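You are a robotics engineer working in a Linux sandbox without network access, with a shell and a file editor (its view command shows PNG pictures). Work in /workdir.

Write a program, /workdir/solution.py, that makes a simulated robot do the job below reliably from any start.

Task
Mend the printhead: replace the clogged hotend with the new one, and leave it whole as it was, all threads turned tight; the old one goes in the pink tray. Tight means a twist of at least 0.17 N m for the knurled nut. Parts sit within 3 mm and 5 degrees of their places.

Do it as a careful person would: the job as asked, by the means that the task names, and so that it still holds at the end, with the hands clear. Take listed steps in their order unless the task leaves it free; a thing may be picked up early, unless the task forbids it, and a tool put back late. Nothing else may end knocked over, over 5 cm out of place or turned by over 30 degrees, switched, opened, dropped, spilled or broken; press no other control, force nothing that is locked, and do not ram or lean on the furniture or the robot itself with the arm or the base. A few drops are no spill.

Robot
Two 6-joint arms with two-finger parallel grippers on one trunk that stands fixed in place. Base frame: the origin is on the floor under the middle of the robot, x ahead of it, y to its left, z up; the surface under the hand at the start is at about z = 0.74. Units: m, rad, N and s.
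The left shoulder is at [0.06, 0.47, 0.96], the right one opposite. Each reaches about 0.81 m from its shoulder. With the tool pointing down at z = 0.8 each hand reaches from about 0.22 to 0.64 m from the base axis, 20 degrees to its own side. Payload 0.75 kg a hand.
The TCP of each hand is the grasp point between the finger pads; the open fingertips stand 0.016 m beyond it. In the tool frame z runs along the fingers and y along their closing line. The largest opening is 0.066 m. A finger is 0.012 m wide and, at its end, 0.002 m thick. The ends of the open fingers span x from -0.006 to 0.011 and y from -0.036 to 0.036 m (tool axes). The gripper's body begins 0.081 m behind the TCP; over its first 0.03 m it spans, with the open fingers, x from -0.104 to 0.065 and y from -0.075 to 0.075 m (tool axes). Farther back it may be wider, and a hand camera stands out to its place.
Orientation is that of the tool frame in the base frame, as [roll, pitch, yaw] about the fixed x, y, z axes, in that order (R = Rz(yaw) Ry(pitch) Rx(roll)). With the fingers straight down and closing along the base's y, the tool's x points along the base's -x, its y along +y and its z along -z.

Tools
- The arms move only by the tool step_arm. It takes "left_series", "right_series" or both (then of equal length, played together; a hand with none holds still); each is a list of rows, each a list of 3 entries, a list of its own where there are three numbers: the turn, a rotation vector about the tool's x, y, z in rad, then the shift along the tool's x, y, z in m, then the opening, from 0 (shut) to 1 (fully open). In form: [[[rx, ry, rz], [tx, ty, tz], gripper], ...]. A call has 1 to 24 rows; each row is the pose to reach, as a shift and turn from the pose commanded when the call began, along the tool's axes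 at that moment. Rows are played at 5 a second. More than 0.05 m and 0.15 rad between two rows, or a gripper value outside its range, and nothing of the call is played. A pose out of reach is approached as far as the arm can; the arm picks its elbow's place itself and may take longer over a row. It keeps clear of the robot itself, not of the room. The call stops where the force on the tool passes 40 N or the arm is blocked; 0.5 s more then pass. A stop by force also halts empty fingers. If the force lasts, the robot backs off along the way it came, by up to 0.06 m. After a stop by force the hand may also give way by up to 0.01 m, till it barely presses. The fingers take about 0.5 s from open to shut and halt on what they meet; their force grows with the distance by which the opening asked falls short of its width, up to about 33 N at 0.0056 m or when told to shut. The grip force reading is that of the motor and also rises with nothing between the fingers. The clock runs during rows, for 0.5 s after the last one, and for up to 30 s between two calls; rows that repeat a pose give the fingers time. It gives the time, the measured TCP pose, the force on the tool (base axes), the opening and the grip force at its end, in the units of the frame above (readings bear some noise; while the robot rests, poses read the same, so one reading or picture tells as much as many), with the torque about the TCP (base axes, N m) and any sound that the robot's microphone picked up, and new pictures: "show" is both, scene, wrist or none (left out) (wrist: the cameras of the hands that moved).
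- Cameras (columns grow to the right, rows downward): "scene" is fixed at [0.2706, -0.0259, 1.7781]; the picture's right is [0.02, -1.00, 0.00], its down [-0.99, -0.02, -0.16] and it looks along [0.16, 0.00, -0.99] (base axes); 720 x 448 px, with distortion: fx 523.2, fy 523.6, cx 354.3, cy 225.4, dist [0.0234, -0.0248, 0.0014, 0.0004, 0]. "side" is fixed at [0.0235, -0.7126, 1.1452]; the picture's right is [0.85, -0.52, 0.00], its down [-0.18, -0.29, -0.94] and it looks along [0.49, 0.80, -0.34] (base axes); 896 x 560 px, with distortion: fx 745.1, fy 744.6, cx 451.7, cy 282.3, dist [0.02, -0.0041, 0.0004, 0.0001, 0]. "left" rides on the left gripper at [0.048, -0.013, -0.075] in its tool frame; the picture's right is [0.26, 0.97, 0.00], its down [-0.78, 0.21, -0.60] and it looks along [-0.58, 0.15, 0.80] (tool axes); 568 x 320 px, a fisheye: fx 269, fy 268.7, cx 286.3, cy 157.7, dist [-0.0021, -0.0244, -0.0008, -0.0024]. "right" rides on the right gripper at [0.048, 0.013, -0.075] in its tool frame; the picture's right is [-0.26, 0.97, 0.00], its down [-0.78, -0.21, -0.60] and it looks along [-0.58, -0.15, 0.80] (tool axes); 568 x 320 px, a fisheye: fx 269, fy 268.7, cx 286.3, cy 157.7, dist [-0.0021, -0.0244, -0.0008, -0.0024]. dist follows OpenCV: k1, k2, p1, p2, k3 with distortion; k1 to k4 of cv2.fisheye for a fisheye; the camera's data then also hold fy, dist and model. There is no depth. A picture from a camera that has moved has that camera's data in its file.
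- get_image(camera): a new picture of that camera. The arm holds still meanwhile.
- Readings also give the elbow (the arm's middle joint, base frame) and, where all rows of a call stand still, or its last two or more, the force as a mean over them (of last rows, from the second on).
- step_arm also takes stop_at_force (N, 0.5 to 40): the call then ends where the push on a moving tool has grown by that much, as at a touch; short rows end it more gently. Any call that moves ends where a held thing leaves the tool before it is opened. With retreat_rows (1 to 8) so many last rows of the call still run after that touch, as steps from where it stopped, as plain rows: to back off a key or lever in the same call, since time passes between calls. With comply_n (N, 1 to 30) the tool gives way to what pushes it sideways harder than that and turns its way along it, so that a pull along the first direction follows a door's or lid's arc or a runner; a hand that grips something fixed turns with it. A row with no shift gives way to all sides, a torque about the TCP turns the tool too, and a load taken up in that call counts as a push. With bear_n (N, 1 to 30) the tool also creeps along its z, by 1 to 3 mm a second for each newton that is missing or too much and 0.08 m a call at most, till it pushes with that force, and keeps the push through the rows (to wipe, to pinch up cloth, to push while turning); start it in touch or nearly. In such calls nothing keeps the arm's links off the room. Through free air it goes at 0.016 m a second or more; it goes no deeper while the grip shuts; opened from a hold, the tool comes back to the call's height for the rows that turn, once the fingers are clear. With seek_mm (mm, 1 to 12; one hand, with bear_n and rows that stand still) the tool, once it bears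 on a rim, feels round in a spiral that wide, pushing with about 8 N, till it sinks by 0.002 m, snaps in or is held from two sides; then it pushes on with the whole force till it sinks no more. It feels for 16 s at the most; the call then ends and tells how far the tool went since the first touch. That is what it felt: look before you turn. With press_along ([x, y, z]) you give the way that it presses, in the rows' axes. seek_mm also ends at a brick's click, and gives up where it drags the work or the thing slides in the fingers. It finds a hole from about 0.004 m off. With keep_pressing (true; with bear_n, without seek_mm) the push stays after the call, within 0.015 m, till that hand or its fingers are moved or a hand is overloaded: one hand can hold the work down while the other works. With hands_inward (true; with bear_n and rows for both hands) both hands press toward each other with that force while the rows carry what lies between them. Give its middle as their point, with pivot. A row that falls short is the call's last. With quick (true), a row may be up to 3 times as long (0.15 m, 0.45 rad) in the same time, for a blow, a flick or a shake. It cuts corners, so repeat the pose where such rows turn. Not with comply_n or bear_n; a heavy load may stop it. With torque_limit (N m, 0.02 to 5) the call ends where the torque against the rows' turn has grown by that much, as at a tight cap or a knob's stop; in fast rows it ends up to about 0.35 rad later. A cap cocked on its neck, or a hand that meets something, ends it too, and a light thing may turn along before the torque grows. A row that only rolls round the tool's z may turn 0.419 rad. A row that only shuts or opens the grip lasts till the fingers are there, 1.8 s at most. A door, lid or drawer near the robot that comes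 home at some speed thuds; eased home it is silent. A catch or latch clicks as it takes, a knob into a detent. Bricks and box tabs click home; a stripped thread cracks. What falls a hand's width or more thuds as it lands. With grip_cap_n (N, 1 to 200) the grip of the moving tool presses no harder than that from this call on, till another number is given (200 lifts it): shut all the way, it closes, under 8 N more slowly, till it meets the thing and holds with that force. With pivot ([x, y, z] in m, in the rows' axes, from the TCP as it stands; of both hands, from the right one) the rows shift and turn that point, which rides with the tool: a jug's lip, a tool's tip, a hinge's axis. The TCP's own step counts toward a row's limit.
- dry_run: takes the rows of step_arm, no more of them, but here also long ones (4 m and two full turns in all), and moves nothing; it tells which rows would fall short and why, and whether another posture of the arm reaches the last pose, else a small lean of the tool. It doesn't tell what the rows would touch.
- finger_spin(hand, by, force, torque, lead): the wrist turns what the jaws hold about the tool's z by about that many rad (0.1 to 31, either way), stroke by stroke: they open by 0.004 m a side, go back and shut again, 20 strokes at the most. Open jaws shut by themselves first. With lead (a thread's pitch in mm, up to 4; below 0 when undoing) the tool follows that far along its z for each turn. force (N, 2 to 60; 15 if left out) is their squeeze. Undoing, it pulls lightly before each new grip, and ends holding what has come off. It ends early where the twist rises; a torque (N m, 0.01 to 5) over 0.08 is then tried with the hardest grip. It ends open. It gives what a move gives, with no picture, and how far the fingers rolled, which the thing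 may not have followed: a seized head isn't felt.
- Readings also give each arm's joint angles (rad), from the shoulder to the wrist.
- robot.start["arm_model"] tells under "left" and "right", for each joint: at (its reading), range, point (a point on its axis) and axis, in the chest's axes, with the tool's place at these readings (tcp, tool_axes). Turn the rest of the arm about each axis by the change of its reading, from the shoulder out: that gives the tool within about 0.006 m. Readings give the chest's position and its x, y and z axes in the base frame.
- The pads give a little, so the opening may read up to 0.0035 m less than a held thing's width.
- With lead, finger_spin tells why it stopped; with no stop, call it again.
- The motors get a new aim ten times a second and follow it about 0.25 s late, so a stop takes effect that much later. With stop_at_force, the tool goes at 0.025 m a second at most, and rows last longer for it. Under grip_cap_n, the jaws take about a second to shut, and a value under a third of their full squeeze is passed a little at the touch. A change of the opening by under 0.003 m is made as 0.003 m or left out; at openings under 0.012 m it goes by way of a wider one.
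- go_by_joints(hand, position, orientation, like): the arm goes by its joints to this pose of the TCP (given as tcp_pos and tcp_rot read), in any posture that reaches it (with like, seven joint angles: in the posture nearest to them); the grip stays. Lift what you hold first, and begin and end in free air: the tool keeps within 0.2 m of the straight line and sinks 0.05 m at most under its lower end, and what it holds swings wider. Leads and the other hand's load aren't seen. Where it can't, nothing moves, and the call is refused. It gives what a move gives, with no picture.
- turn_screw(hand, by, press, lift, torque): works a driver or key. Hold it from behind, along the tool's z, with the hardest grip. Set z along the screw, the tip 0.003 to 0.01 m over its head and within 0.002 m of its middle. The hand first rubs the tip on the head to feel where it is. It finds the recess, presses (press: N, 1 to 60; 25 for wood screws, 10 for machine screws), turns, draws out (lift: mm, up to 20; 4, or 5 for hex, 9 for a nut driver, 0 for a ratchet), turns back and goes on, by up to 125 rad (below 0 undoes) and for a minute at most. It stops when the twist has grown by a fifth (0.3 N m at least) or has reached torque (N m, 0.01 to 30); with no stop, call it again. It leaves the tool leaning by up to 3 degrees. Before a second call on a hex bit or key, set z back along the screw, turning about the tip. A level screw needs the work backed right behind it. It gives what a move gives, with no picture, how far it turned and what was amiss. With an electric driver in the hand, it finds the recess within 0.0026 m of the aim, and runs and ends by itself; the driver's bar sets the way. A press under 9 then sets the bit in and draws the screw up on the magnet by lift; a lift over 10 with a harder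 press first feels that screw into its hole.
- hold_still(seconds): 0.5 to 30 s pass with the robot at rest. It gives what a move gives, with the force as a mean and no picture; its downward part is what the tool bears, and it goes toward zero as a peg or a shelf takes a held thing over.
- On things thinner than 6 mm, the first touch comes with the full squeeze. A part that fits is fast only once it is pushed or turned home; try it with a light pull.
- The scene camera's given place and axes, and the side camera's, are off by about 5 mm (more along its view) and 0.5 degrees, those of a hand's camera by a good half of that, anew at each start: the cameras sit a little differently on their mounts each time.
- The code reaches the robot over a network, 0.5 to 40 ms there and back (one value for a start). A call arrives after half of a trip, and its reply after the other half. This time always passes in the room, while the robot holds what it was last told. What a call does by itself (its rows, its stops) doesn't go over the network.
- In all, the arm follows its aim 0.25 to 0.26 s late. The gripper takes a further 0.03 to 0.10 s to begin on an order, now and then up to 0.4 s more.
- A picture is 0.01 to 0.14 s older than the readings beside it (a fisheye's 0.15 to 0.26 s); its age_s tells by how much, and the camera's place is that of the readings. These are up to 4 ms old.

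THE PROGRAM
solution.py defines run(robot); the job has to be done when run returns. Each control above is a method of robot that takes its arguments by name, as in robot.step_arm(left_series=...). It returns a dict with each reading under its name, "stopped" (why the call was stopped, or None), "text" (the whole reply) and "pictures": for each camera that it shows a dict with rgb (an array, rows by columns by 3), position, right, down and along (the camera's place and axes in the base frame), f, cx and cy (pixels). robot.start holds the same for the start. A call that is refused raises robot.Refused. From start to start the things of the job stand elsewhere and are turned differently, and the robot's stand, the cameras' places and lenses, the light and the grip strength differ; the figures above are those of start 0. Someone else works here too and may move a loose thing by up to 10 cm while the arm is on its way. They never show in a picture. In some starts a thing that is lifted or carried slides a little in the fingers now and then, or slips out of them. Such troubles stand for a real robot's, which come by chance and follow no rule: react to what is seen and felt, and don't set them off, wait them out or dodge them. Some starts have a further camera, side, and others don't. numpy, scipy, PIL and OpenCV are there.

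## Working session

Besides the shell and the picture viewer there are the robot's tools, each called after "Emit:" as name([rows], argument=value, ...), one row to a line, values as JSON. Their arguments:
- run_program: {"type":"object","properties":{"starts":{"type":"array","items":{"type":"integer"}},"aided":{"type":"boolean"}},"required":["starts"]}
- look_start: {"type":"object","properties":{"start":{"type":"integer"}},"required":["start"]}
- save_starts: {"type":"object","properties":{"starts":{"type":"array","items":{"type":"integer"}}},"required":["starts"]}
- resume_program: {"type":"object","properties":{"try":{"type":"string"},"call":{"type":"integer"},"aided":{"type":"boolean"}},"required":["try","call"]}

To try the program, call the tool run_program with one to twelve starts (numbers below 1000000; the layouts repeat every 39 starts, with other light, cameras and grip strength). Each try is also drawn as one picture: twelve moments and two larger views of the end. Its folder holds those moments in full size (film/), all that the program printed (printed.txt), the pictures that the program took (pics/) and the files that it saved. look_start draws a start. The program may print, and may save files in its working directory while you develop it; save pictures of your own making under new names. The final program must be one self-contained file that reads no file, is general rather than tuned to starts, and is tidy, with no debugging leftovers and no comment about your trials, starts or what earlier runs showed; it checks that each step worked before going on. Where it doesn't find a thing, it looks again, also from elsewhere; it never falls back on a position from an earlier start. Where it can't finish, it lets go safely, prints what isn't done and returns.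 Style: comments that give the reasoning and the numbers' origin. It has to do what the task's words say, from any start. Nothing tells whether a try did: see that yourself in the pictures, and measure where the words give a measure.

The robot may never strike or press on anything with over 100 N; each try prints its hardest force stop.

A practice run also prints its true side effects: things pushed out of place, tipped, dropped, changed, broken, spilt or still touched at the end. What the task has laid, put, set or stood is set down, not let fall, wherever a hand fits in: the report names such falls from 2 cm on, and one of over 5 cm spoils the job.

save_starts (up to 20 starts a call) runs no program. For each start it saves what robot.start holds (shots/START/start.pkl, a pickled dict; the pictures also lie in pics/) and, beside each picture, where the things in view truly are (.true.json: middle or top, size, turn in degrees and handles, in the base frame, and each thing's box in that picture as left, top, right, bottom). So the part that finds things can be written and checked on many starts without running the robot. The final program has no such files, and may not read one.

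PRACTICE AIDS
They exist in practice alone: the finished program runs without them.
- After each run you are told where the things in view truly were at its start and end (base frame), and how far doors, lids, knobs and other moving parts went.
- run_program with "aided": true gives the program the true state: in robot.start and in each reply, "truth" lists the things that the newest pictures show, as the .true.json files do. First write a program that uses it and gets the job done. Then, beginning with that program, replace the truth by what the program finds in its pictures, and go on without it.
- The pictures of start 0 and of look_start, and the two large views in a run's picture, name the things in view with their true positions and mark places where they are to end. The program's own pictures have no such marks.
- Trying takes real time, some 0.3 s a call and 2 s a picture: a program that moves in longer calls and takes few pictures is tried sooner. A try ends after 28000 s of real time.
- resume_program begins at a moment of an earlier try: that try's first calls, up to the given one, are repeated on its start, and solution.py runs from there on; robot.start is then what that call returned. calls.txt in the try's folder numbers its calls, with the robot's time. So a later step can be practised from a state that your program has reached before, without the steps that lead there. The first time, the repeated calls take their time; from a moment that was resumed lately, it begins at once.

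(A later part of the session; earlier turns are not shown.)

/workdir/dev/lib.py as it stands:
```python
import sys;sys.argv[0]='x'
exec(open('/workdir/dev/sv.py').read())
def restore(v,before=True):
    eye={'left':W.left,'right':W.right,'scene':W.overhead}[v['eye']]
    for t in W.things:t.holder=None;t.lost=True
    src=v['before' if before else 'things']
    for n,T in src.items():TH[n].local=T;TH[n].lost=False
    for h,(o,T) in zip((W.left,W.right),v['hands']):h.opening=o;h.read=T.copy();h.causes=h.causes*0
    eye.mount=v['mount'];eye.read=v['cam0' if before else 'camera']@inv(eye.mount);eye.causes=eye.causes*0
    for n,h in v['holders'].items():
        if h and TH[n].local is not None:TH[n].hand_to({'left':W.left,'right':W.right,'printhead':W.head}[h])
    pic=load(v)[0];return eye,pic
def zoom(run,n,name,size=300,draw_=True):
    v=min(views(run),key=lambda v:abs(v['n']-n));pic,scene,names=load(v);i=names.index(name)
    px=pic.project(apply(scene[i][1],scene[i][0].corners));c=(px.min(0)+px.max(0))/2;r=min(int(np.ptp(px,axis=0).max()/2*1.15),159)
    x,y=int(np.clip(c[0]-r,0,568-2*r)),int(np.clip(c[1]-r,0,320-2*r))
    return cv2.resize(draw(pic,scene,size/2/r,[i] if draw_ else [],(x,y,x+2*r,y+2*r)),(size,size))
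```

```bash
cd /workdir/dev; sed -n 1,400p job.py
```

```text
# ---------------------------------------------------------------- the job

STROKE = rad(316)               # of the last joint, which ends at 175 degrees either way
RISE = PITCH * STROKE / (2 * np.pi)
TALLEST = 76.                   # the head with its cover on


class Job(World):

    def __init__(self, robot):
        super().__init__(robot)
        self.first_place = self.work_place = self.head.T     # of the head
        self.blocked = []           # places on the board where setting something down has failed
        self.friction = .06         # N m, in the left wrist's twist reading
        self.snapped = False        # whether the cover was heard to snap in

    # ------------------------------------------------------------ moving

    def travel(self, hand, goal, opening=None):
        """Up, across above everything on the way, and down to the goal."""
        start, load = hand.T, hand.load
        carried = np.vstack([[(0, -35, TIP), (0, 35, TIP)]] + ([apply(load.local, load.shape.corners)] if load else []))
        hang = max(-(np.vstack([carried, GRIPPER_BODY.corners]) @ T[2, :3]).min() for T in (start, goal))
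        a, way = start[:2, 3], (goal - start)[:2, 3]
        # A load is carried low, so that it wouldn't fall far. An empty hand keeps above all
        # things, wherever someone may have put them.
        top = BOARD_TOP + (8 if load or norm(way) < 25 else TALLEST - 8)
        wide = 150 if max(start[2, 2], goal[2, 2]) > -.8 else norm(carried[:, :2], axis=1).max() + 15
        for shape, T in self.obstacles(load, self.board):
            X = apply(T, shape.points[::4])
            beside = X[:, :2] - a - np.clip((X[:, :2] - a) @ way / (way @ way + 1e-9), 0, 1)[:, None] * way
            top = np.max(X[norm(beside, axis=1) < wide, 2], initial=top)
        level = top + hang + (14 if load else 22)
        if start[2, 3] < level - 3:
            hand.go(raised(start, level - start[2, 3]))
        if goal[2, 3] < level - 3:
            hand.go(raised(goal, level - goal[2, 3]), opening)
        hand.go(goal, opening)

    def rest(self, hand):
        """Out of the overhead camera's view and of the other hand's way, high above the board's end."""
        T = pose((330, 480 if hand is self.left else -480, 1000)) @ upright(0)
        if norm(hand.miss(T)[:3]) > 40:
            self.travel(hand, T)

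    def back_off(self, hand):
        """Off the work: up, and back along the fingers if they lean."""
        if hand.T[2, 3] < BOARD_TOP + 130:
            hand.go(raised(hand.T @ pose((0, 0, -15)), 15), step=8, free=False)
            if hand.T[2, 2] > -.85:
                hand.go(hand.T @ pose((0, 0, -80)))

    # ------------------------------------------------------------ looking

    def look(self, hand, doubts=()):
        """Take the hand's bearings, check what it holds, and look at the things named; gives what was seen."""
        wanted = {hand.load: loose(1.2, .03)} if hand.load and hand.load.holder is hand else {}
        wanted.update(doubts)
        marks = {t: t.local for t in self.placed() if t.holder in (None, self.head) and t not in (self.head, self.board, *wanted)}
        doubts = {**{t: lying(.7, .01) if t.holder else lying(2, .02) for t in marks}, **wanted, self.board: lying(0, 0)}
        if not self.head.lost:
            doubts[self.head] = doubts.pop(self.head, lying(1.5, .015))
        self.pic = self.picture(hand)
        seen = self.observe(hand, self.pic, doubts, wanted)
        # The other things serve as landmarks, but a glimpse of them is not worth keeping.
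        for thing, local in marks.items():
            thing.local = local
        return seen

    def view(self, hand, at, height):
        """A pose within reach, about so high above the board, from which the hand's camera looks down on a place."""
        toward = (hand.shoulder - at)[:2]
        # The camera is on the shoulder's side and looks outward past the fingertips, 22 degrees
        # off the tool's axis; leaning toward the shoulder brings the wrist nearer still.
        ahead = (height + 75) * np.tan(rad(22)) - 48
        for lean in (0, 10, 20, 30, 40):
            T = (flat(at[0], at[1], BOARD_TOP) @ upright(np.arctan2(toward[1], toward[0]) + np.pi)
                 @ pose(rv=(0, -rad(lean), 0)) @ pose((ahead, 0, -height)))
            if hand.stretch(T) < REACH - 10:
                break
        return T

    def survey(self):
        """Find the head and its board from overhead, or else with the left hand's camera."""
        self.rest(self.left)
        self.rest(self.right)
        for eye in (self.overhead, self.left):
            if eye is self.left:
                self.left.go(self.view(eye, AHEAD, 280))
            self.head.lost = self.board.lost = True
            if self.search(eye, self.picture(eye), self.head, AHEAD, 350):
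                # The head stands in the middle of its board.
                self.board.T, self.board.lost = self.head.T, False
                pic = self.picture(eye)
                if self.board in self.observe(eye, pic, {self.head: lying(6, .06), self.board: lying(10, .03)}):
                    break
        else:
            self.head.lost = self.board.lost = True
            raise Trouble('the printhead was not found')
        self.first_place = self.work_place = self.head.T
        for thing in (self.tray, self.new):
            self.search(eye, pic, thing, self.board.T[:3, 3], 380, share=.25)

    def find(self, hand, thing):
        """Look for a lost thing: where it was last, where the overhead camera sees it, then all along the board."""
        def near(at):
            T = self.view(hand, at, 165 if thing in (self.head, self.tray) else 105)
            if hand.strain(T) > 1:
                return False
            self.travel(hand, T, None if hand.load else WIDEST)
            self.look(hand)
            return self.search(hand, self.pic, thing, at, 150)

        def from_overhead():
            self.rest(self.left)
            self.rest(self.right)
            eye = self.overhead
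            eye.blur(loose(1.5, .002))
            pic = self.picture(eye)
            self.observe(eye, pic, {t: lying(0, 0) for t in (self.head, self.board) if not t.lost})
            found = self.search(eye, pic, thing, self.board.T[:3, 3], 400, share=.25)
            thing.lose()
            return found and near(thing.middle()[:3, 3])
        before = thing.T
        thing.lose()
        if not (near(thing.middle()[:3, 3]) or from_overhead()
                or any(near(apply(self.board.T, (x, y, 0))) for x in range(-280, 281, 140) for y in (-70, 70))):
            raise Trouble('the %s was not found' % thing.name)
        if thing.seat is not None:
            self.in_seat(thing)
        elif thing is self.head:
            # Where someone else has put it is its place from now on.
            self.first_place = thing.T @ inv(before) @ self.first_place

    def take_bearings(self, hand):
        """A hand's readings and the overhead camera disagree by up to 3 cm: the head shows by how much."""
        if not self.head.lost:
            self.travel(hand, self.view(hand, self.head.T[:3, 3], 165), WIDEST)
        if self.head.lost or self.head not in self.look(hand, {self.head: lying(3, .02)}):
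            self.find(hand, self.head)

    def see(self, hand, thing):
        """Look at a thing near the fingers; it must be there, or somewhere in the picture."""
        if thing.holder is self.head:
            if self.head not in self.look(hand, {thing: lying(.7, .01)}):
                raise Trouble('the printhead is not where it was')
        elif thing not in self.look(hand, {thing: thing.doubt(4)}):
            thing.lose()
            if not self.search(hand, self.pic, thing, thing.middle()[:3, 3], 130):
                self.find(hand, thing)

    def off_seat(self, thing):
        return twist(inv(self.head.T @ thing.seat) @ thing.T)

    def in_seat(self, thing):
        """Whether a part sits in its place (a nut: anywhere on its stud). If so, it rides with the head."""
        off, height, tilt = self.off_seat(thing), 0., rad(5)
        note('seat', thing.name, off)
        if thing in self.nuts:
            height, tilt = np.clip(off[2], 0, THREAD), rad(9)
            off[2:] = off[2] - height, tilt_of(thing.T), 0, 0
        if norm(off[:3]) > 2.8 or norm(off[3:]) > tilt:
            return False
        thing.holder, thing.local = self.head, raised(thing.seat, height)
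        return True

    def on_head(self, thing):
        return (np.abs(apply(inv(self.head.T), thing.middle()[:3, 3])[:2]) < 95).all()

    # ------------------------------------------------------------ picking up and setting down

    def awkward(self, hand, T, opening, obstacles):
        """0 for a pose that is within easy reach and leaves the gripper room."""
        strain = hand.strain(T)
        return strain + (max(0, 2.5 - self.clearance(T, opening, obstacles)) / 3 if strain < 2 else 0)

    def best_hold(self, hand, thing, holds, gape, goals):
        """The first of the holds that does here and at one of the goals."""
        def cost(rank):
            T = thing.T @ holds[rank]
            here = hand.strain(T) if thing.holder is self.head else self.awkward(hand, T, gape, self.obstacles(thing))
            there = min((hand.strain(goal @ holds[rank]) for goal in goals), default=0)
            # A nut is round: let the camera look toward the head.
            liking = T[:3, 0] @ unit((self.head.T - thing.T)[:3, 3]) + 1 if thing in self.nuts else rank // 2 + .3 * (rank % 2)
            return here + there + .12 * liking
        return holds[min(range(len(holds)), key=cost)]

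    def approach(self, hand, thing, holds, gape, goals=()):
        """Bring the open fingers round a thing. Tells whether it still lay as it was thought to."""
        grip = self.best_hold(hand, thing, holds, gape, goals)
        above = grip @ pose((0, 0, -48))
        self.travel(hand, thing.T @ above, gape)
        self.see(hand, thing)
        # Where the fingers have little room, look once more just above the thing.
        for back in (14, 0) if thing in (self.old, self.new) else (0,):
            off = hand.miss(thing.T @ above)
            if norm(np.cross(off[:3], hand.T[:3, 2])) > 18 or norm(off[3:]) > .25:
                return False
            hand.go(thing.T @ grip @ pose((0, 0, -back)), step=12)
            self.see(hand, thing)
            if norm(hand.miss(thing.T @ grip @ pose((0, 0, -back)))[:3]) > 9:
                self.back_off(hand)
                return False
            hand.settle(thing.T @ grip @ pose((0, 0, -back)), 1.3)
        return True

    def reach_for(self, hand, thing, goals=(), holds=None):
        for _ in range(5):
            if thing.lost:
                self.find(hand, thing)
            if tilt_of(thing.T) > rad(55):
                self.tip_over(hand, thing)
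            elif self.approach(hand, thing, holds or thing.holds, thing.gape + 3 * (not self.on_head(thing)), goals):
                return
        raise Trouble('the %s is not lying still' % thing.name)

    def pick(self, hand, thing, goals=(), holds=None):
        """Take a thing, and lift it slowly and straight off its guides or the board."""
        self.reach_for(hand, thing, goals, holds)
        height = thing.entry + 10 if self.on_head(thing) else 12
        hand.take(thing, thing.width)
        hand.go(raised(hand.T, height), step=5, free=False)

    def tip_over(self, hand, thing):
        """Turn a thing that lies on its side so far that it falls flat when it is let go on the board."""
        if thing.tipping is None:
            raise Trouble('the %s lies on its side' % thing.name)
        holds, width, turn = thing.tipping
        if not self.approach(hand, thing, [inv(thing.rests[1]) @ T for T in holds], width + 9):
            return
        hand.take(thing, width)
        hand.go(raised(hand.T, 15), step=5, free=False)
        self.look(hand)
        turned, long = hand.T @ pose(rv=turn) @ thing.local, np.argmax(thing.high - thing.low)
        lie = flat(0, 0, 0, long * np.pi / 2 - np.arctan2(turned[1, long], turned[0, long])) @ turned
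        lie[:3, 3] += np.r_[(thing.shape.centre - apply(lie, thing.shape.centre))[:2], -apply(lie, thing.shape.corners)[:, 2].min()]
        places = [(T @ lie, lack + .02 * norm((T - thing.T)[:2, 3])) for T, lack in self.free_places(thing, rad(np.arange(0, 360, 45)))]
        T = self.best_place(hand, places)
        self.travel(hand, raised(T, 15) @ inv(thing.local))
        self.look(hand)
        hand.go(raised(T, 1) @ inv(thing.local), step=5, free=False)
        hand.release(width + 12)
        thing.lose()
        self.back_off(hand)

    def put(self, hand, T):
        """Set what the hand holds down at the pose T."""
        thing = hand.load
        # If this goes wrong, the next try is made elsewhere.
        self.blocked.append(T)
        self.travel(hand, raised(T, 20) @ inv(thing.local))
        self.look(hand)
        # The arm gives by about 2 mm before its weight is off the thing.
        hand.go(raised(T, -2) @ inv(thing.local), step=4, free=False)
        if (thing.T - T)[2, 3] > 1.5:
            hand.go(raised(T, -6) @ inv(thing.local), step=3, free=False)
        if (thing.T - T)[2, 3] > 4:
            raise Trouble('something lies where the %s was to go' % thing.name)
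        self.blocked.pop()
        hand.release(thing.gape + 3)
        thing.T = T @ flat(*twist(inv(T) @ thing.T)[:2])
        hand.go(raised(hand.T, 26), step=15)
        self.see(hand, thing)

    def free_places(self, thing, turns):
        """Poses on the board for a thing, with how much room (mm) each lacks for it and for the fingers."""
        boxes = [(self.board.T, (x - a, y - b), (x + a, y + b), 14) for x, y, a, b, _ in RIBS]
        boxes.append((self.work_place, self.head.low, self.head.high, 27))
        boxes += [(T, (-30, -30), (30, 30), 45) for T in self.blocked]
        for other in self.placed():
            if other.holder is None and other not in (thing, self.board):
                gap = 45 if other is self.new else 35 if self.cover in (thing, other) else 27
                boxes.append((other.T, other.low, other.high, gap))
        taken, wanted = [], []
        for T, low, high, gap in boxes:
            points = list(product(*(np.linspace(a, b, int((b - a) / 10) + 2) for a, b in zip(low[:2], high[:2])), [0]))
            taken.append(apply(inv(self.board.T) @ T, points)[:, :2])
            wanted.append(np.full(len(points), gap))
        taken, wanted = np.vstack(taken), np.concatenate(wanted)
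        middles = np.mgrid[-350:351:10, -130:91:10].reshape(2, -1).T
        half = (thing.high - thing.low)[:2] / 2
        for turn in turns:
            R = flat(0, 0, 0, turn)[:2, :2]
            gaps = norm(np.maximum(np.abs((taken @ R)[None] - (middles @ R)[:, None]) - half, 0), axis=2)
            lack = np.maximum((wanted - gaps).max(1), 0)
            fits = (np.abs(middles) + np.abs(R) @ half < (362, 142)).all(1) & (gaps.min(1) > 4)
            for xy, short in zip(middles[fits], lack[fits]):
                yield self.board.T @ flat(*xy, 0, turn) @ flat(*-thing.shape.centre[:2]), short

    def best_place(self, hand, places):
        """Of poses with their costs, the one that is best if reach and room for the gripper count too."""
        thing, best, least = hand.load, None, np.inf
        grip, obstacles = inv(thing.local), self.obstacles(thing)
        places = [(T, cost + max(0, hand.stretch(T @ grip) - REACH + 10)) for T, cost in places]
        for T, cost in sorted(places, key=lambda place: place[1])[:500]:
            if cost > least:
                break
            cost += 30 * self.awkward(hand, T @ grip, thing.gape + 3, obstacles)
            if cost < least:
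                best, least = T, cost
        if best is None:
            raise Trouble('there is no room for the %s' % thing.name)
        note('place', thing.name, least, twist(inv(self.board.T) @ best))
        return best

    def park(self, hand):
        """Set what the hand holds aside on the board: near the head, and turned no more than need be."""
        thing = hand.load
        self.look(hand)
        turn = yaw_of(inv(self.board.T) @ thing.T)
        # The board's right half is kept free for handing the clogged hotend over.
        places = [(T, lack + .03 * norm((T - self.head.T)[:2, 3]) + 2 * abs(yaw_of(inv(thing.T) @ T))
                   + max(0, (inv(self.head.T) @ T)[0, 3] + 60))
                  for T, lack in self.free_places(thing, turn + rad([0, 90, -90]))]
        self.put(hand, self.best_place(hand, places))

    # ------------------------------------------------------------ taking off and putting on

    def take_off(self, thing):
        hand = self.left
        if thing.lost:
            self.find(hand, thing)
        if thing.holder is self.head and thing is self.cover:
            self.pull_cover()
        elif thing.holder is self.head and thing in self.nuts:
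            self.unscrew(thing)
        elif self.on_head(thing):
            self.pick(hand, thing)
        if hand.load is not None:
            self.plan_work_place()
            self.park(hand)

    def insert(self, thing, home=0.):
        """Fetch a part and bring it down over its guides, till it is `home` above its seat."""
        hand = self.left

        def aim(height, aside=(0, 0)):
            return self.head.T @ pose((*aside, height)) @ thing.seat @ inv(thing.local)

        def look():
            if not {self.head, thing} <= set(self.look(hand)):
                raise Trouble('the %s or its seat is not seen well enough' % thing.name)
        self.pick(hand, thing, [self.head.T @ thing.seat])
        self.travel(hand, aim(thing.entry + 20))
        look()
        for attempt in range(7):
            if self.awkward(hand, aim(home), thing.gape, self.obstacles(*self.parts, self.new)) > 1.5:
                raise Trouble('the %s has turned too far in the fingers' % thing.name)
            # The guides leave about 1 mm of play. After two straight tries, feel round the aim.
            aside = (attempt > 1) * .9 * np.array([np.cos(2.5 * attempt), np.sin(2.5 * attempt)])
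            hand.go(aim(thing.entry + 4, aside), step=8)
            look()
            hand.settle(aim(thing.entry + 3, aside), .6, thing.local[:3, 3], height=1.5, tries=6)
            hand.go(aim(max(thing.entry - 6, home - 2), aside), step=2.5, free=False)
            note('insert', attempt, self.off_seat(thing))
            if self.off_seat(thing)[2] < max(thing.entry - 3, home + .5):
                if thing.entry - home > 6:
                    hand.go(aim(home - 2), step=4, free=False)
                look()
                off = self.off_seat(thing)
                note('inserted', off)
                if off[2] < home + 2.3 and norm(off[:2]) < 3.2 and tilt_of(thing.T) < rad(6):
                    return
        raise Trouble('the %s does not go into its place' % thing.name)

    def let_go_in_place(self, thing):
        """Let go of a part, and see from above that it sits in its place."""
        hand = self.left
        hand.press(0)
        hand.release(thing.gape)
        hand.go(raised(hand.T, 24), step=12)
        seen = self.look(hand, {thing: loose(1.5, .04)})
        if self.head not in seen or thing not in seen or not self.in_seat(thing):
            thing.lose()
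            if not (self.head in seen and self.search(hand, self.pic, thing, self.head.T[:3, 3], 100) and self.in_seat(thing)):
                raise Trouble('the %s does not sit in its place' % thing.name)

    def put_on(self, thing):
        if thing.lost:
            self.find(self.left, thing)
        if thing.holder is not self.head:
            self.insert(thing)
            self.let_go_in_place(thing)

    # ------------------------------------------------------------ the cover

    def hold_head_down(self, pull):
        """Press on a free corner of the head's block with the shut right hand, clear of the left one at `pull`."""
        hand = self.right
        others = self.obstacles(self.head) + [(shape, raised(pull, z)) for z in (0, 30)
                                              for shape in (finger_shape(self.cover.gape), GRIPPER_BODY)]

        def stance(bearing, lean, roll, up=0., back=0.):
            return (self.head.T @ flat(49, -38, 28 + up, rad(bearing)) @ pose(rv=(0, rad(lean), 0))
                    @ upright(np.pi - rad(roll)) @ pose((-3.3, 0, -TIP - back)))

        def cost(angles):
            T = stance(*angles)
```

```bash
cd /workdir/dev; sed -n 401,782p job.py; cat dbg.py
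```

```text
            return hand.strain(T) + max(0, 12 - self.clearance(T, 0., others)) / 8 + angles[1] / 100
        angles = min(product((-30, -45, -60, -75), (38, 45, 52, 60), (-90, -45, 0)), key=cost)
        note('stance', angles, cost(angles))
        # Shut fingers hide half of the picture, so the looks are taken with open ones, from a little way off.
        self.travel(hand, stance(*angles, 40, 60), WIDEST)
        self.see(hand, self.duct)
        hand.go(stance(*angles, 22, 25), 40, step=15)
        self.see(hand, self.duct)
        hand.set_fingers(0)
        hand.go(stance(*angles, 6), step=10)
        hand.settle(stance(*angles, 5), 2.)
        hand.go(stance(*angles, -3), step=3, free=False)
        for force in (10, 20):
            hand.press(force)

    def pull_cover(self):
        """The cover's snaps hold up to 25 N and the head weighs about 11 N, so the other hand holds that down."""
        hand, cover = self.left, self.cover
        self.travel(hand, self.view(hand, apply(self.head.T, (-200, 0, 0)), 190))
        self.take_bearings(self.right)
        # The left hand leans away from the right one.
        grip = hold((12, 0, 33.5), 180, 25)
        self.hold_head_down(cover.T @ grip)
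        self.reach_for(hand, cover, holds=[grip])
        hand.take(cover, cover.width)
        before, hand.sounds = hand.T, []
        for force in range(4, 33, 3):
            if force == 16 and self.right.force[2] < 30:
                self.right.press(25)
            hand.press(-force)
            note('pull', force, hand.force, hand.T[2, 3] - before[2, 3], self.right.force)
            if hand.sounds or hand.T[2, 3] > before[2, 3] + 14:
                break
        # Its tabs still drag in their slots, so that the arm trails by up to 10 mm.
        for height in (20, 30):
            hand.go(raised(before, height), step=4, free=False)
            seen = self.look(hand, {cover: loose(2, .07)})
            note('lift', hand.force, hand.T[2, 3] - before[2, 3], self.off_seat(cover))
            if {self.head, cover} <= set(seen) and self.off_seat(cover)[2] > 8:
                break
        else:
            hand.go(before, step=5, free=False)
            raise Trouble('the cover does not come off')
        hand.go(raised(before, 32), step=8)
        self.back_off(self.right)
        self.rest(self.right)

    def cover_on(self):
        """Unpressed, the cover rests about 3 mm above its seat: push harder till it is heard to snap."""
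        hand, cover = self.left, self.cover
        if cover.lost:
            self.find(hand, cover)
        hand.sounds = []
        if cover.holder is self.head:
            self.reach_for(hand, cover)
            hand.take(cover, cover.width)
        else:
            self.insert(cover, 2.)
        for force in range(3, 31, 3):
            pushed = hand.push((0, 0, -force), (3.3, 0, TIP))
            self.snapped |= any('snap' in sound for sound in hand.sounds)
            note('press', force, hand.force, self.off_seat(cover))
            if not pushed or hand.force[2] > (20 if self.snapped else 35):
                break
        self.let_go_in_place(cover)
        if not self.snapped:
            raise Trouble('the cover has not snapped in')

    # ------------------------------------------------------------ the nuts

    def plan_work_place(self):
        """Where the head has to stand for the left hand to be upright over both nuts."""
        over = max(self.left.stretch(self.head.T @ nut.seat @ nut.holds[0]) for nut in self.nuts) - REACH
        toward = unit((self.left.shoulder - self.head.T[:3, 3]) * (1, 1, 0))
        self.work_place = pose(toward * (over + 5 if over > 8 else 0)) @ self.head.T

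    def slide_head(self, place):
        """Draw the head along the board by its bar, which sits on the studs."""
        hand, bar, head = self.left, self.bar, self.head
        for _ in range(3):
            if norm((place - head.T)[:2, 3]) < 8 and abs(yaw_of(inv(place) @ head.T)) < rad(6):
                return
            self.reach_for(hand, bar, [place @ bar.seat])
            hand.take(bar, bar.width, fixed=True)
            grip = inv(head.T) @ hand.T
            # Pushed outward, the soft arm also bears down, and the head would wedge. Aiming 14 mm
            # too high takes most of its weight instead, if a nut holds the bar.
            lift = 14 * any(nut.holder is head for nut in self.nuts)
            hand.go(raised(hand.T, lift), step=4, free=False)
            goal = raised(place @ grip, lift)
            hand.go(goal, step=4, free=False)
            # The arm trails under the head's friction: ask for as much again as is lacking.
            hand.go(pose(hand.miss(goal)[:3] * (1, 1, 0)) @ goal, step=3, free=False)
            note('carried', hand.miss(place @ grip), hand.force)
            hand.go(pose(-hand.miss(goal)[:3] * (1, 1, 0)) @ place @ grip, step=3, free=False)
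            hand.press(0)
            T = hand.T @ inv(grip)
            head.T = flat(*T[:2, 3], BOARD_TOP, yaw_of(T))
            hand.release(bar.gape)
            hand.go(raised(hand.T, 30), step=12)
            if head not in self.look(hand, {head: lying(3, .04)}):
                raise Trouble('the printhead is not where it was drawn')
            note('slid', twist(inv(place) @ head.T))

    def height(self, nut):
        return nut.local[2, 3] - nut.seat[2, 3]

    def set_height(self, nut, height):
        nut.holder, nut.local = self.head, raised(nut.seat, np.clip(height, 0, THREAD))

    def regrip(self, nut, sense, measure):
        """Wind the open hand to where a stroke of this sense begins, and grip the nut; `measure` its height first."""
        hand = self.left
        # A roll shakes the other joints toward their commands, so these must not lead.
        hand.press(0)
        hand.check(hand.roll(hand.q[5] - sense * STROKE / 2))
        if measure:
            seen = self.look(hand, {nut: np.array([.8, .8, 1.2, 0, 0, 0]), self.head: lying(2, .04)})
            note('nut', nut.local[:3, 3], 'head', twist(inv(self.first_place) @ self.head.T))
            if self.head not in seen or nut not in seen or not self.in_seat(nut):
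                nut.lose()
                raise Trouble('the %s is not seen on its stud' % nut.name)
        T = nut.T @ nut.holds[0]
        T = T @ flat(0, 0, 0, yaw_of(inv(T) @ hand.T))
        miss = hand.miss(T, (0, 0, TIP))
        note('regrip', miss)
        if norm(miss[:2]) > 7:
            raise Trouble('the fingers have strayed from the %s' % nut.name)
        if norm(miss[:3]) > 2.5 or norm(miss[3:]) > rad(1.5):
            hand.go(T, step=5)
        hand.settle(T, 1.2, tries=3)
        hand.take(nut, nut.width, fixed=True)

    def loosen(self):
        """Break a nut loose. If the twist doesn't fall off, the light head turns along: press it down harder."""
        hand = self.left
        for force in (4, 10, 16):
            hand.press(force)
            hand.check(hand.roll(-rad(24), rad(3)))
            note('loosen', force, hand.torque, deg(hand.lead()[5]), hand.force)
            if abs(hand.torque) < .22:
                return
            hand.check(hand.roll(rad(22), rad(3)))
        raise Trouble('a nut does not come loose')

    def unscrew(self, nut):
        """Stroke by stroke till the nut is seen to be at the thread's end; then one more, and lift it."""
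        hand = self.left
        self.plan_work_place()
        self.slide_head(self.work_place)
        self.reach_for(hand, nut)
        for stroke in range(13):
            measure = stroke == 1 or self.height(nut) > THREAD - 1.2
            self.regrip(nut, -1, measure)
            last = self.height(nut) > THREAD - (.7 if stroke < 8 else 1.5)
            if stroke == 0:
                self.loosen()
            # A slight pull lets the hand rise with the nut.
            hand.press(-.5)
            hand.check(hand.roll(hand.q[5] - STROKE / 2))
            self.set_height(nut, self.height(nut) + RISE)
            if last:
                before = hand.T
                nut.hand_to(hand)
                hand.go(raised(before, 10), step=3, free=False)
                seen = self.look(hand)
                note('lifted', self.off_seat(nut))
                if self.head in seen and self.off_seat(nut)[2] > THREAD + 2.5:
                    hand.go(raised(before, 18), step=5, free=False)
                    return
                hand.go(before, step=3, free=False)
                self.set_height(nut, THREAD - RISE)
            hand.press(0)
            hand.release(nut.gape)
        raise Trouble('the %s does not come off' % nut.name)

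    def tighten(self, force):
        """A slow stroke, pressing the head down with a force. Gives the highest twist reached, if the nut has seated."""
        hand = self.left
        while hand.q[5] > rad(5) - STROKE / 2:
            hand.press(force)
            if hand.roll(min(rad(69), hand.q[5] + STROKE / 2), rad(3), torque_limit=.1):
                self.friction += .2 * (-hand.torque - self.friction)
                note('slow', deg(hand.q[5]), deg(hand.lead()[5]), hand.torque)
                continue
            hand.check(True)
            note('stop', deg(hand.q[5]), hand.torque)
            hand.press(force)
            peak = self.wind_up()
            if peak > .09:
                return peak
        return 0.

    def wind_up(self):
        """Turn a nut on in small steps, up to a twist of 0.28 N m, well over the 0.17 that are asked.

        The motor's twist is noisy, but the joint's lag is not: the readings give the level and the
        lag the course. The joint's own friction is taken off. Where the pads slip, the twist rises
        and falls with the knurl, about every 23 degrees, so two such periods are tried.
        """
        hand, lags, readings, peak = self.left, [], [], 0.
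        while peak < .28 and len(lags) < (24 if peak > .09 else 6) and hand.q[5] > -rad(170):
            hand.check(hand.roll(rad(2)))
            lags.append(-hand.lead()[5] * STIFFNESS[5])
            readings.append(-hand.torque - self.friction)
            peak = max(lags) - np.mean(lags) + np.mean(readings) - .03 / np.sqrt(len(lags))
            note('tight', deg(hand.q[5]), deg(hand.lead()[5]), hand.torque, peak, hand.force)
        return peak

    def screw_on(self, nut):
        hand = self.left
        if nut.lost:
            self.find(hand, nut)
        if nut.holder is self.head:
            self.reach_for(hand, nut)
        else:
            self.plan_work_place()
            self.slide_head(self.work_place)
            self.insert(nut, THREAD)
            hand.press(0)
            hand.release(nut.gape)
            self.set_height(nut, THREAD)
        slow = 0
        for stroke in range(12):
            # A fast stroke can't be stopped in time, so it is made only well short of the seat.
            self.regrip(nut, 1, stroke in (0, 2) or self.height(nut) < 2.4)
            if self.height(nut) > 2:
                hand.press(3 if self.height(nut) > THREAD - 1.5 else .5)
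                hand.check(hand.roll(STROKE))
            elif self.tighten(3 + 3 * min(slow // 2, 4)) > (.22 if slow < 4 else .19):
                hand.press(0)
                hand.release(nut.gape)
                self.set_height(nut, 0)
                hand.go(raised(hand.T, 20), step=12)
                if nut not in self.look(hand, {nut: loose(1.2, .02), self.head: lying(2, .04)}) or not self.in_seat(nut) or self.height(nut) > 2:
                    raise Trouble('the %s is tight, but not down on the bar' % nut.name)
                return self.set_height(nut, 0)
            else:
                slow += 1
            self.set_height(nut, self.height(nut) - RISE)
            hand.press(0)
            hand.release(nut.gape)
        raise Trouble('the %s does not come tight' % nut.name)

    # ------------------------------------------------------------ the hotends

    def check_new(self):
        """See closely how the new hotend lies, and lay it flat while the board has room for that."""
        self.take_bearings(self.left)
        for _ in range(4):
            self.find(self.left, self.new)
            if tilt_of(self.new.T) < rad(55):
                return
            self.tip_over(self.left, self.new)
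        raise Trouble('the new hotend does not lie flat')

    def tray_places(self):
        toward = unit((self.right.shoulder - self.tray.T[:3, 3]) * (1, 1, 0))
        return [(pose(toward * shift) @ self.tray.T @ flat(0, 0, 4, rad(a)) @ flat(*-self.old.shape.centre[:2]), shift / 10)
                for shift in (0, 14) for a in range(0, 360, 30)]

    def meetings(self, grips):
        """Places on the board for the clogged hotend that both hands reach, the left one in one of these grips."""
        def beyond(hand, T, grip):
            lean = np.arccos(-grip[2, 2])
            return max(0, hand.stretch(T @ grip) - REACH + 20) + 8 * lean
        # With its length across the robot's front, each hand can lean toward its own shoulder.
        for T, lack in self.free_places(self.old, rad([60, 90, 120, 240, 270, 300]) - yaw_of(self.board.T)):
            if lack < 12 and abs(T[1, 3]) < 130:
                far = min(beyond(self.right, T, grip) for grip in self.old.holds[::2])
                yield from ((T, grip, lack + far + beyond(self.left, T, grip)) for grip in grips)

    def plan_meeting(self):
        """The best of those places, and the left hand's grip for it."""
        old, left, right = self.old, self.left, self.right
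        grips = [grip for grip in old.holds if left.strain(old.T @ grip) < .5] or old.holds
        obstacles = self.obstacles(old)

        def cost(option):
            T, grip, cost = option
            return cost + 30 * (self.awkward(left, T @ grip, old.gape + 3, obstacles)
                                + min(self.awkward(right, T @ other, old.gape + 3, obstacles) for other in old.holds))
        options = sorted(self.meetings(grips), key=lambda option: option[2])[:240:6]
        if not options:
            raise Trouble('there is no place that both hands reach')
        note('meeting', cost(min(options, key=cost)), twist(inv(self.board.T) @ min(options, key=cost)[0]))
        return min(options, key=cost)[:2]

    def old_to_tray(self):
        """The tray is beyond the left hand's reach: it lays the clogged hotend where the right one can take it."""
        left, right, old = self.left, self.right, self.old
        if old.lost:
            self.rest(left if old.T[1, 3] < 0 else right)
            self.find(right if old.T[1, 3] < 0 else left, old)
        if self.on_head(old) or old.T[1, 3] > 160 or min(right.strain(old.T @ grip) for grip in old.holds) > 1:
            self.rest(right)
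            place, grip = self.plan_meeting()
            self.pick(left, old, holds=[grip])
            self.look(left)
            self.put(left, place)
        self.rest(left)
        if self.tray.lost:
            self.find(right, self.tray)
        if not self.in_tray():
            self.pick(right, old, [T for T, _ in self.tray_places()[::2]])
            self.travel(right, self.view(right, self.tray.T[:3, 3], 100))
            self.see(right, self.tray)
            self.put(right, self.best_place(right, [(T, cost + abs(yaw_of(inv(old.T) @ T))) for T, cost in self.tray_places()]))
        if not self.in_tray():
            raise Trouble('the clogged hotend is not in the tray')
        self.rest(right)

    def in_tray(self):
        return (np.abs(apply(inv(self.tray.T) @ self.old.T, self.old.shape.corners)) < (58, 56, 32)).all()

    # ------------------------------------------------------------ the whole

    def finish(self):
        self.take_bearings(self.left)
        self.rest(self.left)
        self.rest(self.right)

    def steps(self):
        return [('find the printhead', self.survey),
                ('find the new hotend', self.check_new),
                *[('take the %s off' % part.name, partial(self.take_off, part)) for part in (self.cover, self.duct, *self.nuts, self.bar)],
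                ('lay the clogged hotend in the tray', self.old_to_tray),
                *[('put the %s in' % part.name, partial(self.put_on, part)) for part in (self.new, self.bar)],
                *[('tighten the %s' % nut.name, partial(self.screw_on, nut)) for nut in self.nuts],
                ('slide the head back to its place', lambda: self.slide_head(self.first_place)),
                ('put the fan duct on', partial(self.put_on, self.duct)),
                ('snap the cover on', self.cover_on),
                ('take the hands clear', self.finish)]

    def free_hands(self):
        """Leave a part that is on its guides there, set any other down, and get off the work."""
        for hand in (self.left, self.right):
            thing = hand.load
            if thing is not None:
                off = self.off_seat(thing)
                if thing.holder is self.head or (norm(off[:2]) < 4 and off[2] < thing.entry - 2):
                    hand.press(0)
                    hand.release(thing.gape)
                    thing.lost = thing.holder is not self.head
            self.back_off(hand)
        for hand in (self.right, self.left):
            if hand.load is not None:
                self.park(hand)
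            if hand is self.right:
                self.rest(hand)

    def attempt(self, step):
        """Do a step; after trouble, free the hands, take new bearings and go on from what is seen."""
        for again in range(5):
            try:
                if again and not self.board.lost:
                    self.free_hands()
                    self.take_bearings(self.left)
                return step()
            except Exception as error:      # also a refused call, or a fit that fails on an odd picture
                trouble = error
                note('!!', trouble, '' if isinstance(error, Trouble) else traceback.format_exc())
        raise trouble

    def give_up(self):
        for _ in range(3):
            with suppress(Exception):
                self.free_hands()
                return self.rest(self.left)


def run(robot):
    job = Job(robot)
    steps = job.steps()
    for i, (_, step) in enumerate(steps):
        try:
            job.attempt(step)
        except Exception as trouble:
            job.give_up()
            print('Stopped, because %s. Not done: %s.' % (trouble, '; '.join(what for what, _ in steps[i:])))
            return
    print('The printhead is mended.')


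# ---- development wrapper
import pickle, traceback, sys, glob, time, zlib
np.set_printoptions(precision=1, suppress=True, linewidth=200)
class Rec:
    def __init__(s, robot):
        s.r = robot; s.start = robot.start; s.Refused = robot.Refused; s.n = 0; s.truth = None
    def __getattr__(s, name):
        if name.startswith('__'): raise AttributeError(name)
        def f(**k):
            d = getattr(s.r, name)(**k); s.n += 1
            if name == 'get_image': s.truth = d.get('truth'); s.pic = d['pictures']
            else: s.t = d['t']
            ex = [l for l in d['text'].split('\n') if not l.startswith(('left_', 'right_', 't:', 'chest', 'left joints', 'right joints', 'taken'))]
            if ex and name != 'get_image': print('   [%d]' % s.n, ' | '.join(ex))
            return d
        return f
ROB = None; VIEWS = []
import builtins
LOG = []
def print(*a, **k):
    LOG.append(' '.join(str(x) for x in a))
    with open('log.txt', 'a') as f: f.write(LOG[-1] + '\n')
def note(*a):
    print('  %d' % ROB.n, *[('%.2f' % x if isinstance(x, (float, np.floating)) else x * ([1, 1, 1, 57.3, 57.3, 57.3] if len(x) == 6 else 1) if isinstance(x, np.ndarray) else x) for x in a])
_fit = World.fit
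def fit(s, eye, pic, doubts, camera=True):
    f = _fit(s, eye, pic, doubts, camera); k = [1, 1, 1, 57.3, 57.3, 57.3]
    if camera:
        print('    %d %s' % (ROB.n, eye.name[0]), *['%s %.2f/%d%s' % (SHORT[t.name], sh, n, ' %s' % (x * k) if norm(x * k) > 1.5 else '') for t, sh, n, x in zip(doubts, f.share, f.count, f.steps) if n or doubts[t][0] not in (.7, 2, 1.5, 0)], '| cam %.1f %.1f w %.2f m %.0f' % (norm(f.steps[-1][:3]), 57.3 * norm(f.steps[-1][3:]), f.whole, f.merit))
    return f
SHORT = {'board': 'brd', 'tray': 'tray', 'printhead': 'head', 'new hotend': 'new', 'clogged hotend': 'old', 'cover': 'cov', 'fan duct': 'duct', 'clamp bar': 'bar', 'left nut': 'nL', 'right nut': 'nR'}
World.fit = fit
_pic = World.picture
def picture(s, eye):
    flush(s)
    pic = _pic(s, eye); s._last = (ROB.n, eye, ROB.pic[eye.name], eye.gain.copy(), eye.read.copy(), {t.name: t.T for t in s.placed()}, eye.camera)
    return pic
def flush(s):
    l = s.__dict__.pop('_last', None)
    if l:
        n, eye, d, gain, read, before, cam0 = l; d = dict(d); d['rgb'] = cv2.imencode('.jpg', d['rgb'], [1, 93])[1]
        VIEWS.append(dict(n=n, eye=eye.name, pic=d, gain=gain, camera=eye.camera, things={t.name: t.T for t in s.placed()}, before=before, cam0=cam0,
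                          hands=[(h.opening, h.T) for h in (s.left, s.right)], truth=ROB.truth, mount=eye.mount, cov=eye.cov, read=read, q=getattr(eye, 'q', None), holders={t.name: getattr(t.holder, 'name', None) for t in s.placed()}))
World.picture = picture
_rows = Arm.play_rows
def play_rows(s, rows, **k):
    flush(JOB); return _rows(s, rows, **k)
Arm.play_rows = play_rows
_settle = Hand.settle
def settle(s, T, within, at=(0, 0, TIP), **k):
    n = ROB.n; m = s.miss(T, at); _settle(s, T, within, at, **k)
    if ROB.n > n: note('settle', ROB.n - n, m, s.miss(T, at))
Hand.settle = settle
def freeze(job):
    ids = {id(o): k for k, o in [('L', job.left), ('R', job.right), ('O', job.overhead)] + [(t.name, t) for t in job.things]}
    ok = (np.ndarray, list, float, int, bool, type(None), dict, np.floating, np.bool_)
    fz = lambda o, keys=None: {k: ('ref', ids[id(v)]) if id(v) in ids else v for k, v in o.__dict__.items() if (id(v) in ids or isinstance(v, ok)) and (keys is None or k in keys) and k not in ('_last', 'things', 'parts', 'nuts')}
    return dict(job=fz(job), **{k: fz(o) for k, o in [('L', job.left), ('R', job.right), ('O', job.overhead)]}, **{t.name: fz(t, STATE) for t in job.things})
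STATE = ('holder', 'local', 'lost')
def thaw(job, st):
    obj = dict(job=job, L=job.left, R=job.right, O=job.overhead, **{t.name: t for t in job.things})
    for k, d in st.items():
        for a, v in d.items(): setattr(obj[k], a, obj[v[1]] if isinstance(v, tuple) else v)
def compare(job):
    if not ROB.truth: return
    b = [t for t in ROB.truth if t['name'] == 'printhead']
    if not b: return
    H = flat(*np.array(b[0]['centre'][:2]) * 1e3, 749, rad(b[0]['yaw'])) @ flat(0, -5)
    items = ['%s %s %.0f/%.0f' % (t['name'], apply(inv(H), np.array(t['centre']) * 1e3), t['yaw'] - b[0]['yaw'], t['tilt']) for t in ROB.truth if 'centre' in t and t['name'] not in ('printhead', 'print head leaflet')]
    print('   truth', '; '.join(i for i in items if i not in SAID)); SAID.update(items)
SAID = set()
def run(robot):
    global ROB, JOB
    ROB = Rec(robot); first = 0
    if RESUME:
        ROB.n, first, st, ROB.start = pickle.load(open('/workdir/runs/%03d_start%d/state%02d.pkl' % RESUME, 'rb'))
    JOB = job = Job(ROB)
    if RESUME: thaw(job, st)
    start = {k: v for k, v in ROB.start.items()}
    try:
        if EXPERIMENT: return EXPERIMENT(job)
        for i, (what, step) in list(enumerate(job.steps()))[first:]:
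            flush(job); pickle.dump((ROB.n, i, freeze(job), start), open('state%02d.pkl' % i, 'wb'))
            print('== %d call %d t %.0f cpu %.0f: %s' % (i, ROB.n, getattr(ROB, 't', 0) if 't' in ROB.__dict__ else 0, time.process_time(), what))
            (job.attempt(step) if hasattr(job, 'attempt') else step()); compare(job)
            if i == LAST: flush(job); pickle.dump((ROB.n, i + 1, freeze(job), start), open("state%02d.pkl" % (i + 1), "wb")); break
        print('== finished call %d t %.0f cpu %.0f' % (ROB.n, ROB.t, time.process_time()))
    except Exception:
        print(traceback.format_exc())
        if hasattr(job, 'give_up'): job.give_up()
    finally:
        flush(job); pickle.dump(VIEWS, open('views.pkl', 'wb')); builtins.print((['-'] + [l for l in LOG if l.startswith('== ')])[-1], '|', LOG[-1][-200:] if not LOG[-1].startswith('==') else '', '| troubles', sum('!!' in l for l in LOG))
VERBOSE = True; RESUME = None; LAST = 99; EXPERIMENT = None
```

```bash
cd /workdir; ls runs | tail -15; grep -n "insert\|!!\|== 1[2-5]\|settle" runs/032_start58/log.txt | tail -50; cat dev/t8.py; cat dev/t9.py
```

```text
030_start8
031_start0
031_start31
032_start0
032_start129
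032_start20
032_start207
032_start31
032_start311
032_start42
032_start55
032_start58
032_start64
032_start76
032_start83
172:  366 inserted [-0.6 -0.  -0.1 -0.4 -0.1  0. ]
179:  378 settle 1 [-0.1 -1.3  0.4  0.1 -0.1 -0.3] [ 0.4 -0.8  0.6  0.2 -0.1 -0.3]
182:  388 settle 3 [-1.8 -2.1  1.   0.3 -0.9 -0.2] [-0.3 -0.3 -0.   0.2 -0.9  0.2]
183:  389 insert 0 [-0.3  0.4  6.4 -0.2  0.4  0.4]
185:  390 inserted [-0.3 -0.1  6.1 -1.3 -0.4  0.3]
190:  396 settle 1 [-0.7 -1.1  1.2 -0.4  0.1 -0.1] [-0.2 -0.2  0.7 -0.2 -0.1  0. ]
196:  412 settle 3 [-1.5  0.3 -1.5 -0.7 -0.1 -0. ] [-0.6 -0.1  0.  -0.5 -0.2 -0.2]
220:  457 settle 1 [-1.2  0.8  1.   0.1  0.1  0. ] [ 0.3 -0.   0.8 -0.1 -0.3 -0.2]
247:  505 settle 6 [-1.6  1.5 -4.9  0.3 -0.1  0.1] [ 0.4 -2.3  4.6 -0.4 -0.9 -0.3]
248:  506 insert 0 [-0.5  1.4  9.   0.4 -0.3  0.3]
250:  514 settle 6 [ 0.7  0.3  1.8  0.3 -0.7  0. ] [-0.8  1.8 -2.2  0.5 -0.6  0.2]
251:  515 insert 1 [ 0.9  0.5  4.2 -0.2 -0.3 -0.2]
253:  516 inserted [ 0.8  0.2  4.4 -1.  -0.5 -0.1]
259:  528 settle 1 [-2.3  0.3 -0.3  0.  -0.  -0. ] [ 0.3 -0.2 -0.1 -0.2 -0.7 -0.1]
264:  536 settle 1 [-1.2 -1.5  0.8 -0.3 -0.7  0. ] [ 0.7 -0.1  0.6 -0.  -1.2 -0. ]
266:  545 settle 3 [-1.2 -0.5  0.8  0.2 -1.  -0. ] [-0.   0.4 -1.1 -0.  -0.9 -0.3]
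268:  555 settle 3 [-1.6 -4.7  7.5 -0.6 -0.4 -0.6] [ 0.4 -2.9  6.8 -0.8 -0.2 -0. ]
273:  566 settle 3 [ 0.7 -1.2  5.8 -0.1 -0.6 -0.1] [ 1.4 -1.4  4.6 -0.3 -0.9 -0. ]
278:  577 settle 3 [-0.7 -3.   6.9 -0.9 -0.1 -0.2] [ 1.1 -1.6  6.1 -0.5 -0.6 -0.1]
308:== 12 call 613 t 959 cpu 58: slide the head back to its place
311:  620 settle 1 [-3.  -0.6 -3.2  0.6  0.3 -0.3] [-0.7  0.4 -2.3  0.5 -0.  -0.3]
316:== 13 call 629 t 985 cpu 59: put the fan duct on
326:  646 settle 2 [ 1.1  2.8  0.2  0.8 -0.5 -0. ] [ 0.4  1.2  0.8  0.4 -0.3 -0.2]
329:  660 settle 6 [-2.2 -1.6 -1.9 -0.5  0.5 -0.5] [-0.9  0.2  1.1  0.2  0.2 -0.2]
330:  661 insert 0 [-0.   2.  11.4  0.6 -0.3  0.1]
332:  669 settle 6 [ 0.1 -2.1  2.7 -0.3  0.  -0. ] [-1.8 -0.2  0.4  0.4  0.2 -0. ]
333:  670 insert 1 [-0.9  3.4 11.2  0.5 -0.1  0.4]
335:  678 settle 6 [-1.9 -3.1  2.1 -0.5 -0.  -0.3] [-1.4  0.1 -0.3  0.6 -0.4  0.1]
336:  679 insert 2 [ 0.1  3.1 11.   0.5 -0.3  0.2]
338:  685 settle 4 [-1.8  0.1 -2.  -0.2 -0.3 -0.3] [-0.  -0.3  1.2  0.1 -0.6 -0.1]
339:  686 insert 3 [-0.1  2.9 11.   0.4 -0.2  0.3]
341:  692 settle 4 [-1.8 -2.   2.4 -0.3  0.1 -0.2] [ 0.2 -0.3  0.6  0.2 -0.4  0.3]
342:  693 insert 4 [-1.7  2.2 10.7  0.5 -0.2  0.3]
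344:  701 settle 6 [-1.8 -2.7 -1.3 -0.1  0.1 -0.4] [ 0.2 -2.3  2.8  0.3 -0.4 -0.3]
345:  702 insert 5 [-0.6  3.6 10.8  0.3 -0.1  0.4]
347:  710 settle 6 [-1.8 -0.7  1.  -0.3  0.2 -0.3] [-0.9 -0.5  0.5  0.4 -0.1 -0.2]
348:  711 insert 6 [-1.2  4.4 10.9  0.7 -0.4  0.3]
349:  711 !! the fan duct does not go into its place 
357:  729 settle 1 [-0.7  1.5 -0.8 -0.1  0.3  0.4] [ 0.5  0.8  0.5 -0.3 -0.   0.3]
360:  743 settle 6 [-1.6 -1.4 -0.7 -0.2 -0.4  0.1] [-0.7  0.1 -0.   0.2 -0.5  0. ]
361:  744 insert 0 [ 0.   2.2 13.1  0.1 -0.1 -0.1]
363:  752 settle 6 [ 0.5 -0.5  4.  -0.3  0.2 -0.9] [-0.2 -0.7 -0.4 -0.3  0.5  0. ]
364:  753 insert 1 [ 0.4  0.1  7.5  0.3  0.2 -0.1]
366:  755 inserted [ 0.7  0.3  0.6  0.5  0.4 -0.7]
370:== 14 call 759 t 1119 cpu 67: snap the cover on
373:  766 settle 1 [-0.6  2.  -1.   0.7 -0.2 -0.3] [-0.8  0.3 -0.6 -0.1  0.   0.1]
376:  775 settle 1 [ 1.1 -0.8  1.5 -0.4  0.4 -0. ] [-0.5  0.1  1.8 -0.2  0.8 -0.1]
377:  776 insert 0 [ 0.6  1.6  3.3  0.3  0.  -0.1]
379:  777 inserted [ 0.3  0.9  2.6  0.3  0.1 -0.2]
389:== 15 call 786 t 1149 cpu 69: take the hands clear
# search() on recorded views: t8.py "[runs]" parity [names]
import sys;args=sys.argv[1:]
exec(open('/workdir/dev/lib.py').read())
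k=np.array([1,1,1,57.3,57.3,57.3]);np.set_printoptions(precision=0)
rng=np.random.default_rng(1);cases=[]
for r in eval(args[0]):
    last={}
    for v in views(r):
        if v['eye']=='scene':continue
        for n,T in v['things'].items():
            if n in ('board','printhead','tray') or v['holders'][n] or (r==26 and n=='new hotend') or (len(args)>2 and args[2] not in n):continue
            if n in last and v["n"]-last[n]<130:continue
            eye,pic=restore(v,False);th=TH[n]
            C=apply(inv(eye.camera),apply(th.T,th.shape.corners))
            vis=pic.inside(pic.project(C)).mean()*np.mean(cast(W.scene(eye,[t for t in W.placed() if t is not th]),unit(C))[0]>norm(C,axis=1)-2)
            if vis>.8 and norm(C.mean(0))<260 and th.T[2,3]<765:cases.append((r,v,n,vis));last[n]=v['n']
bad=0
for r,v,n,vis in cases[int(args[1])::2]:
    eye,pic=restore(v,False);th=TH[n];T0=th.T;near=th.middle()[:3,3]+np.r_[rng.uniform(-40,40,2),0];t=time.time()
    ok=W.search(eye,pic,th,near,150);e=twist(inv(T0)@th.T)*k
    if n!='new hotend' and n!='clogged hotend':e[5]=(e[5]+90)%180-90
    if 'nut' in n:e[3:]=[deg(tilt_of(th.T)),0,0]
    good=ok and norm(e[:3])<5 and norm(e[3:])<6;bad+=not good
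    if not good:print(r,v['n'],n,'%.2f'%vis,ok,e,'%.1fs'%(time.time()-t))
print('bad',bad,'of',len(cases[int(args[1])::2]))
import sys;args=sys.argv[1:]
exec(open('/workdir/dev/lib.py').read())
k=np.array([1,1,1,57.3,57.3,57.3]);np.set_printoptions(precision=0)
note=lambda *a:print('  ',*[x*k if isinstance(x,np.ndarray) else round(x,2) if isinstance(x,float) else x for x in a])
ims=[]
for r,n,name in eval(args[0]):
    v=min(views(r),key=lambda v:abs(v['n']-n));eye,pic=restore(v,False);th=TH[name];T0=th.T
    ims.append(zoom(r,n,name,220,False));ims.append(zoom(r,n,name,220))
    for look in th.looks:
        th.shape=look;th.T=T0;f=W.fit(eye,pic,{th:loose(2,.05)},False);print(r,n,'belief',twist(inv(W.board.T)@T0)*k,'share %.2f/%d'%(f.share[0],f.count[0]),W.hue_agrees(eye,pic,th))
    th.lose();W.search(eye,pic,th,th.middle()[:3,3],150)
sheet(ims,6)
```

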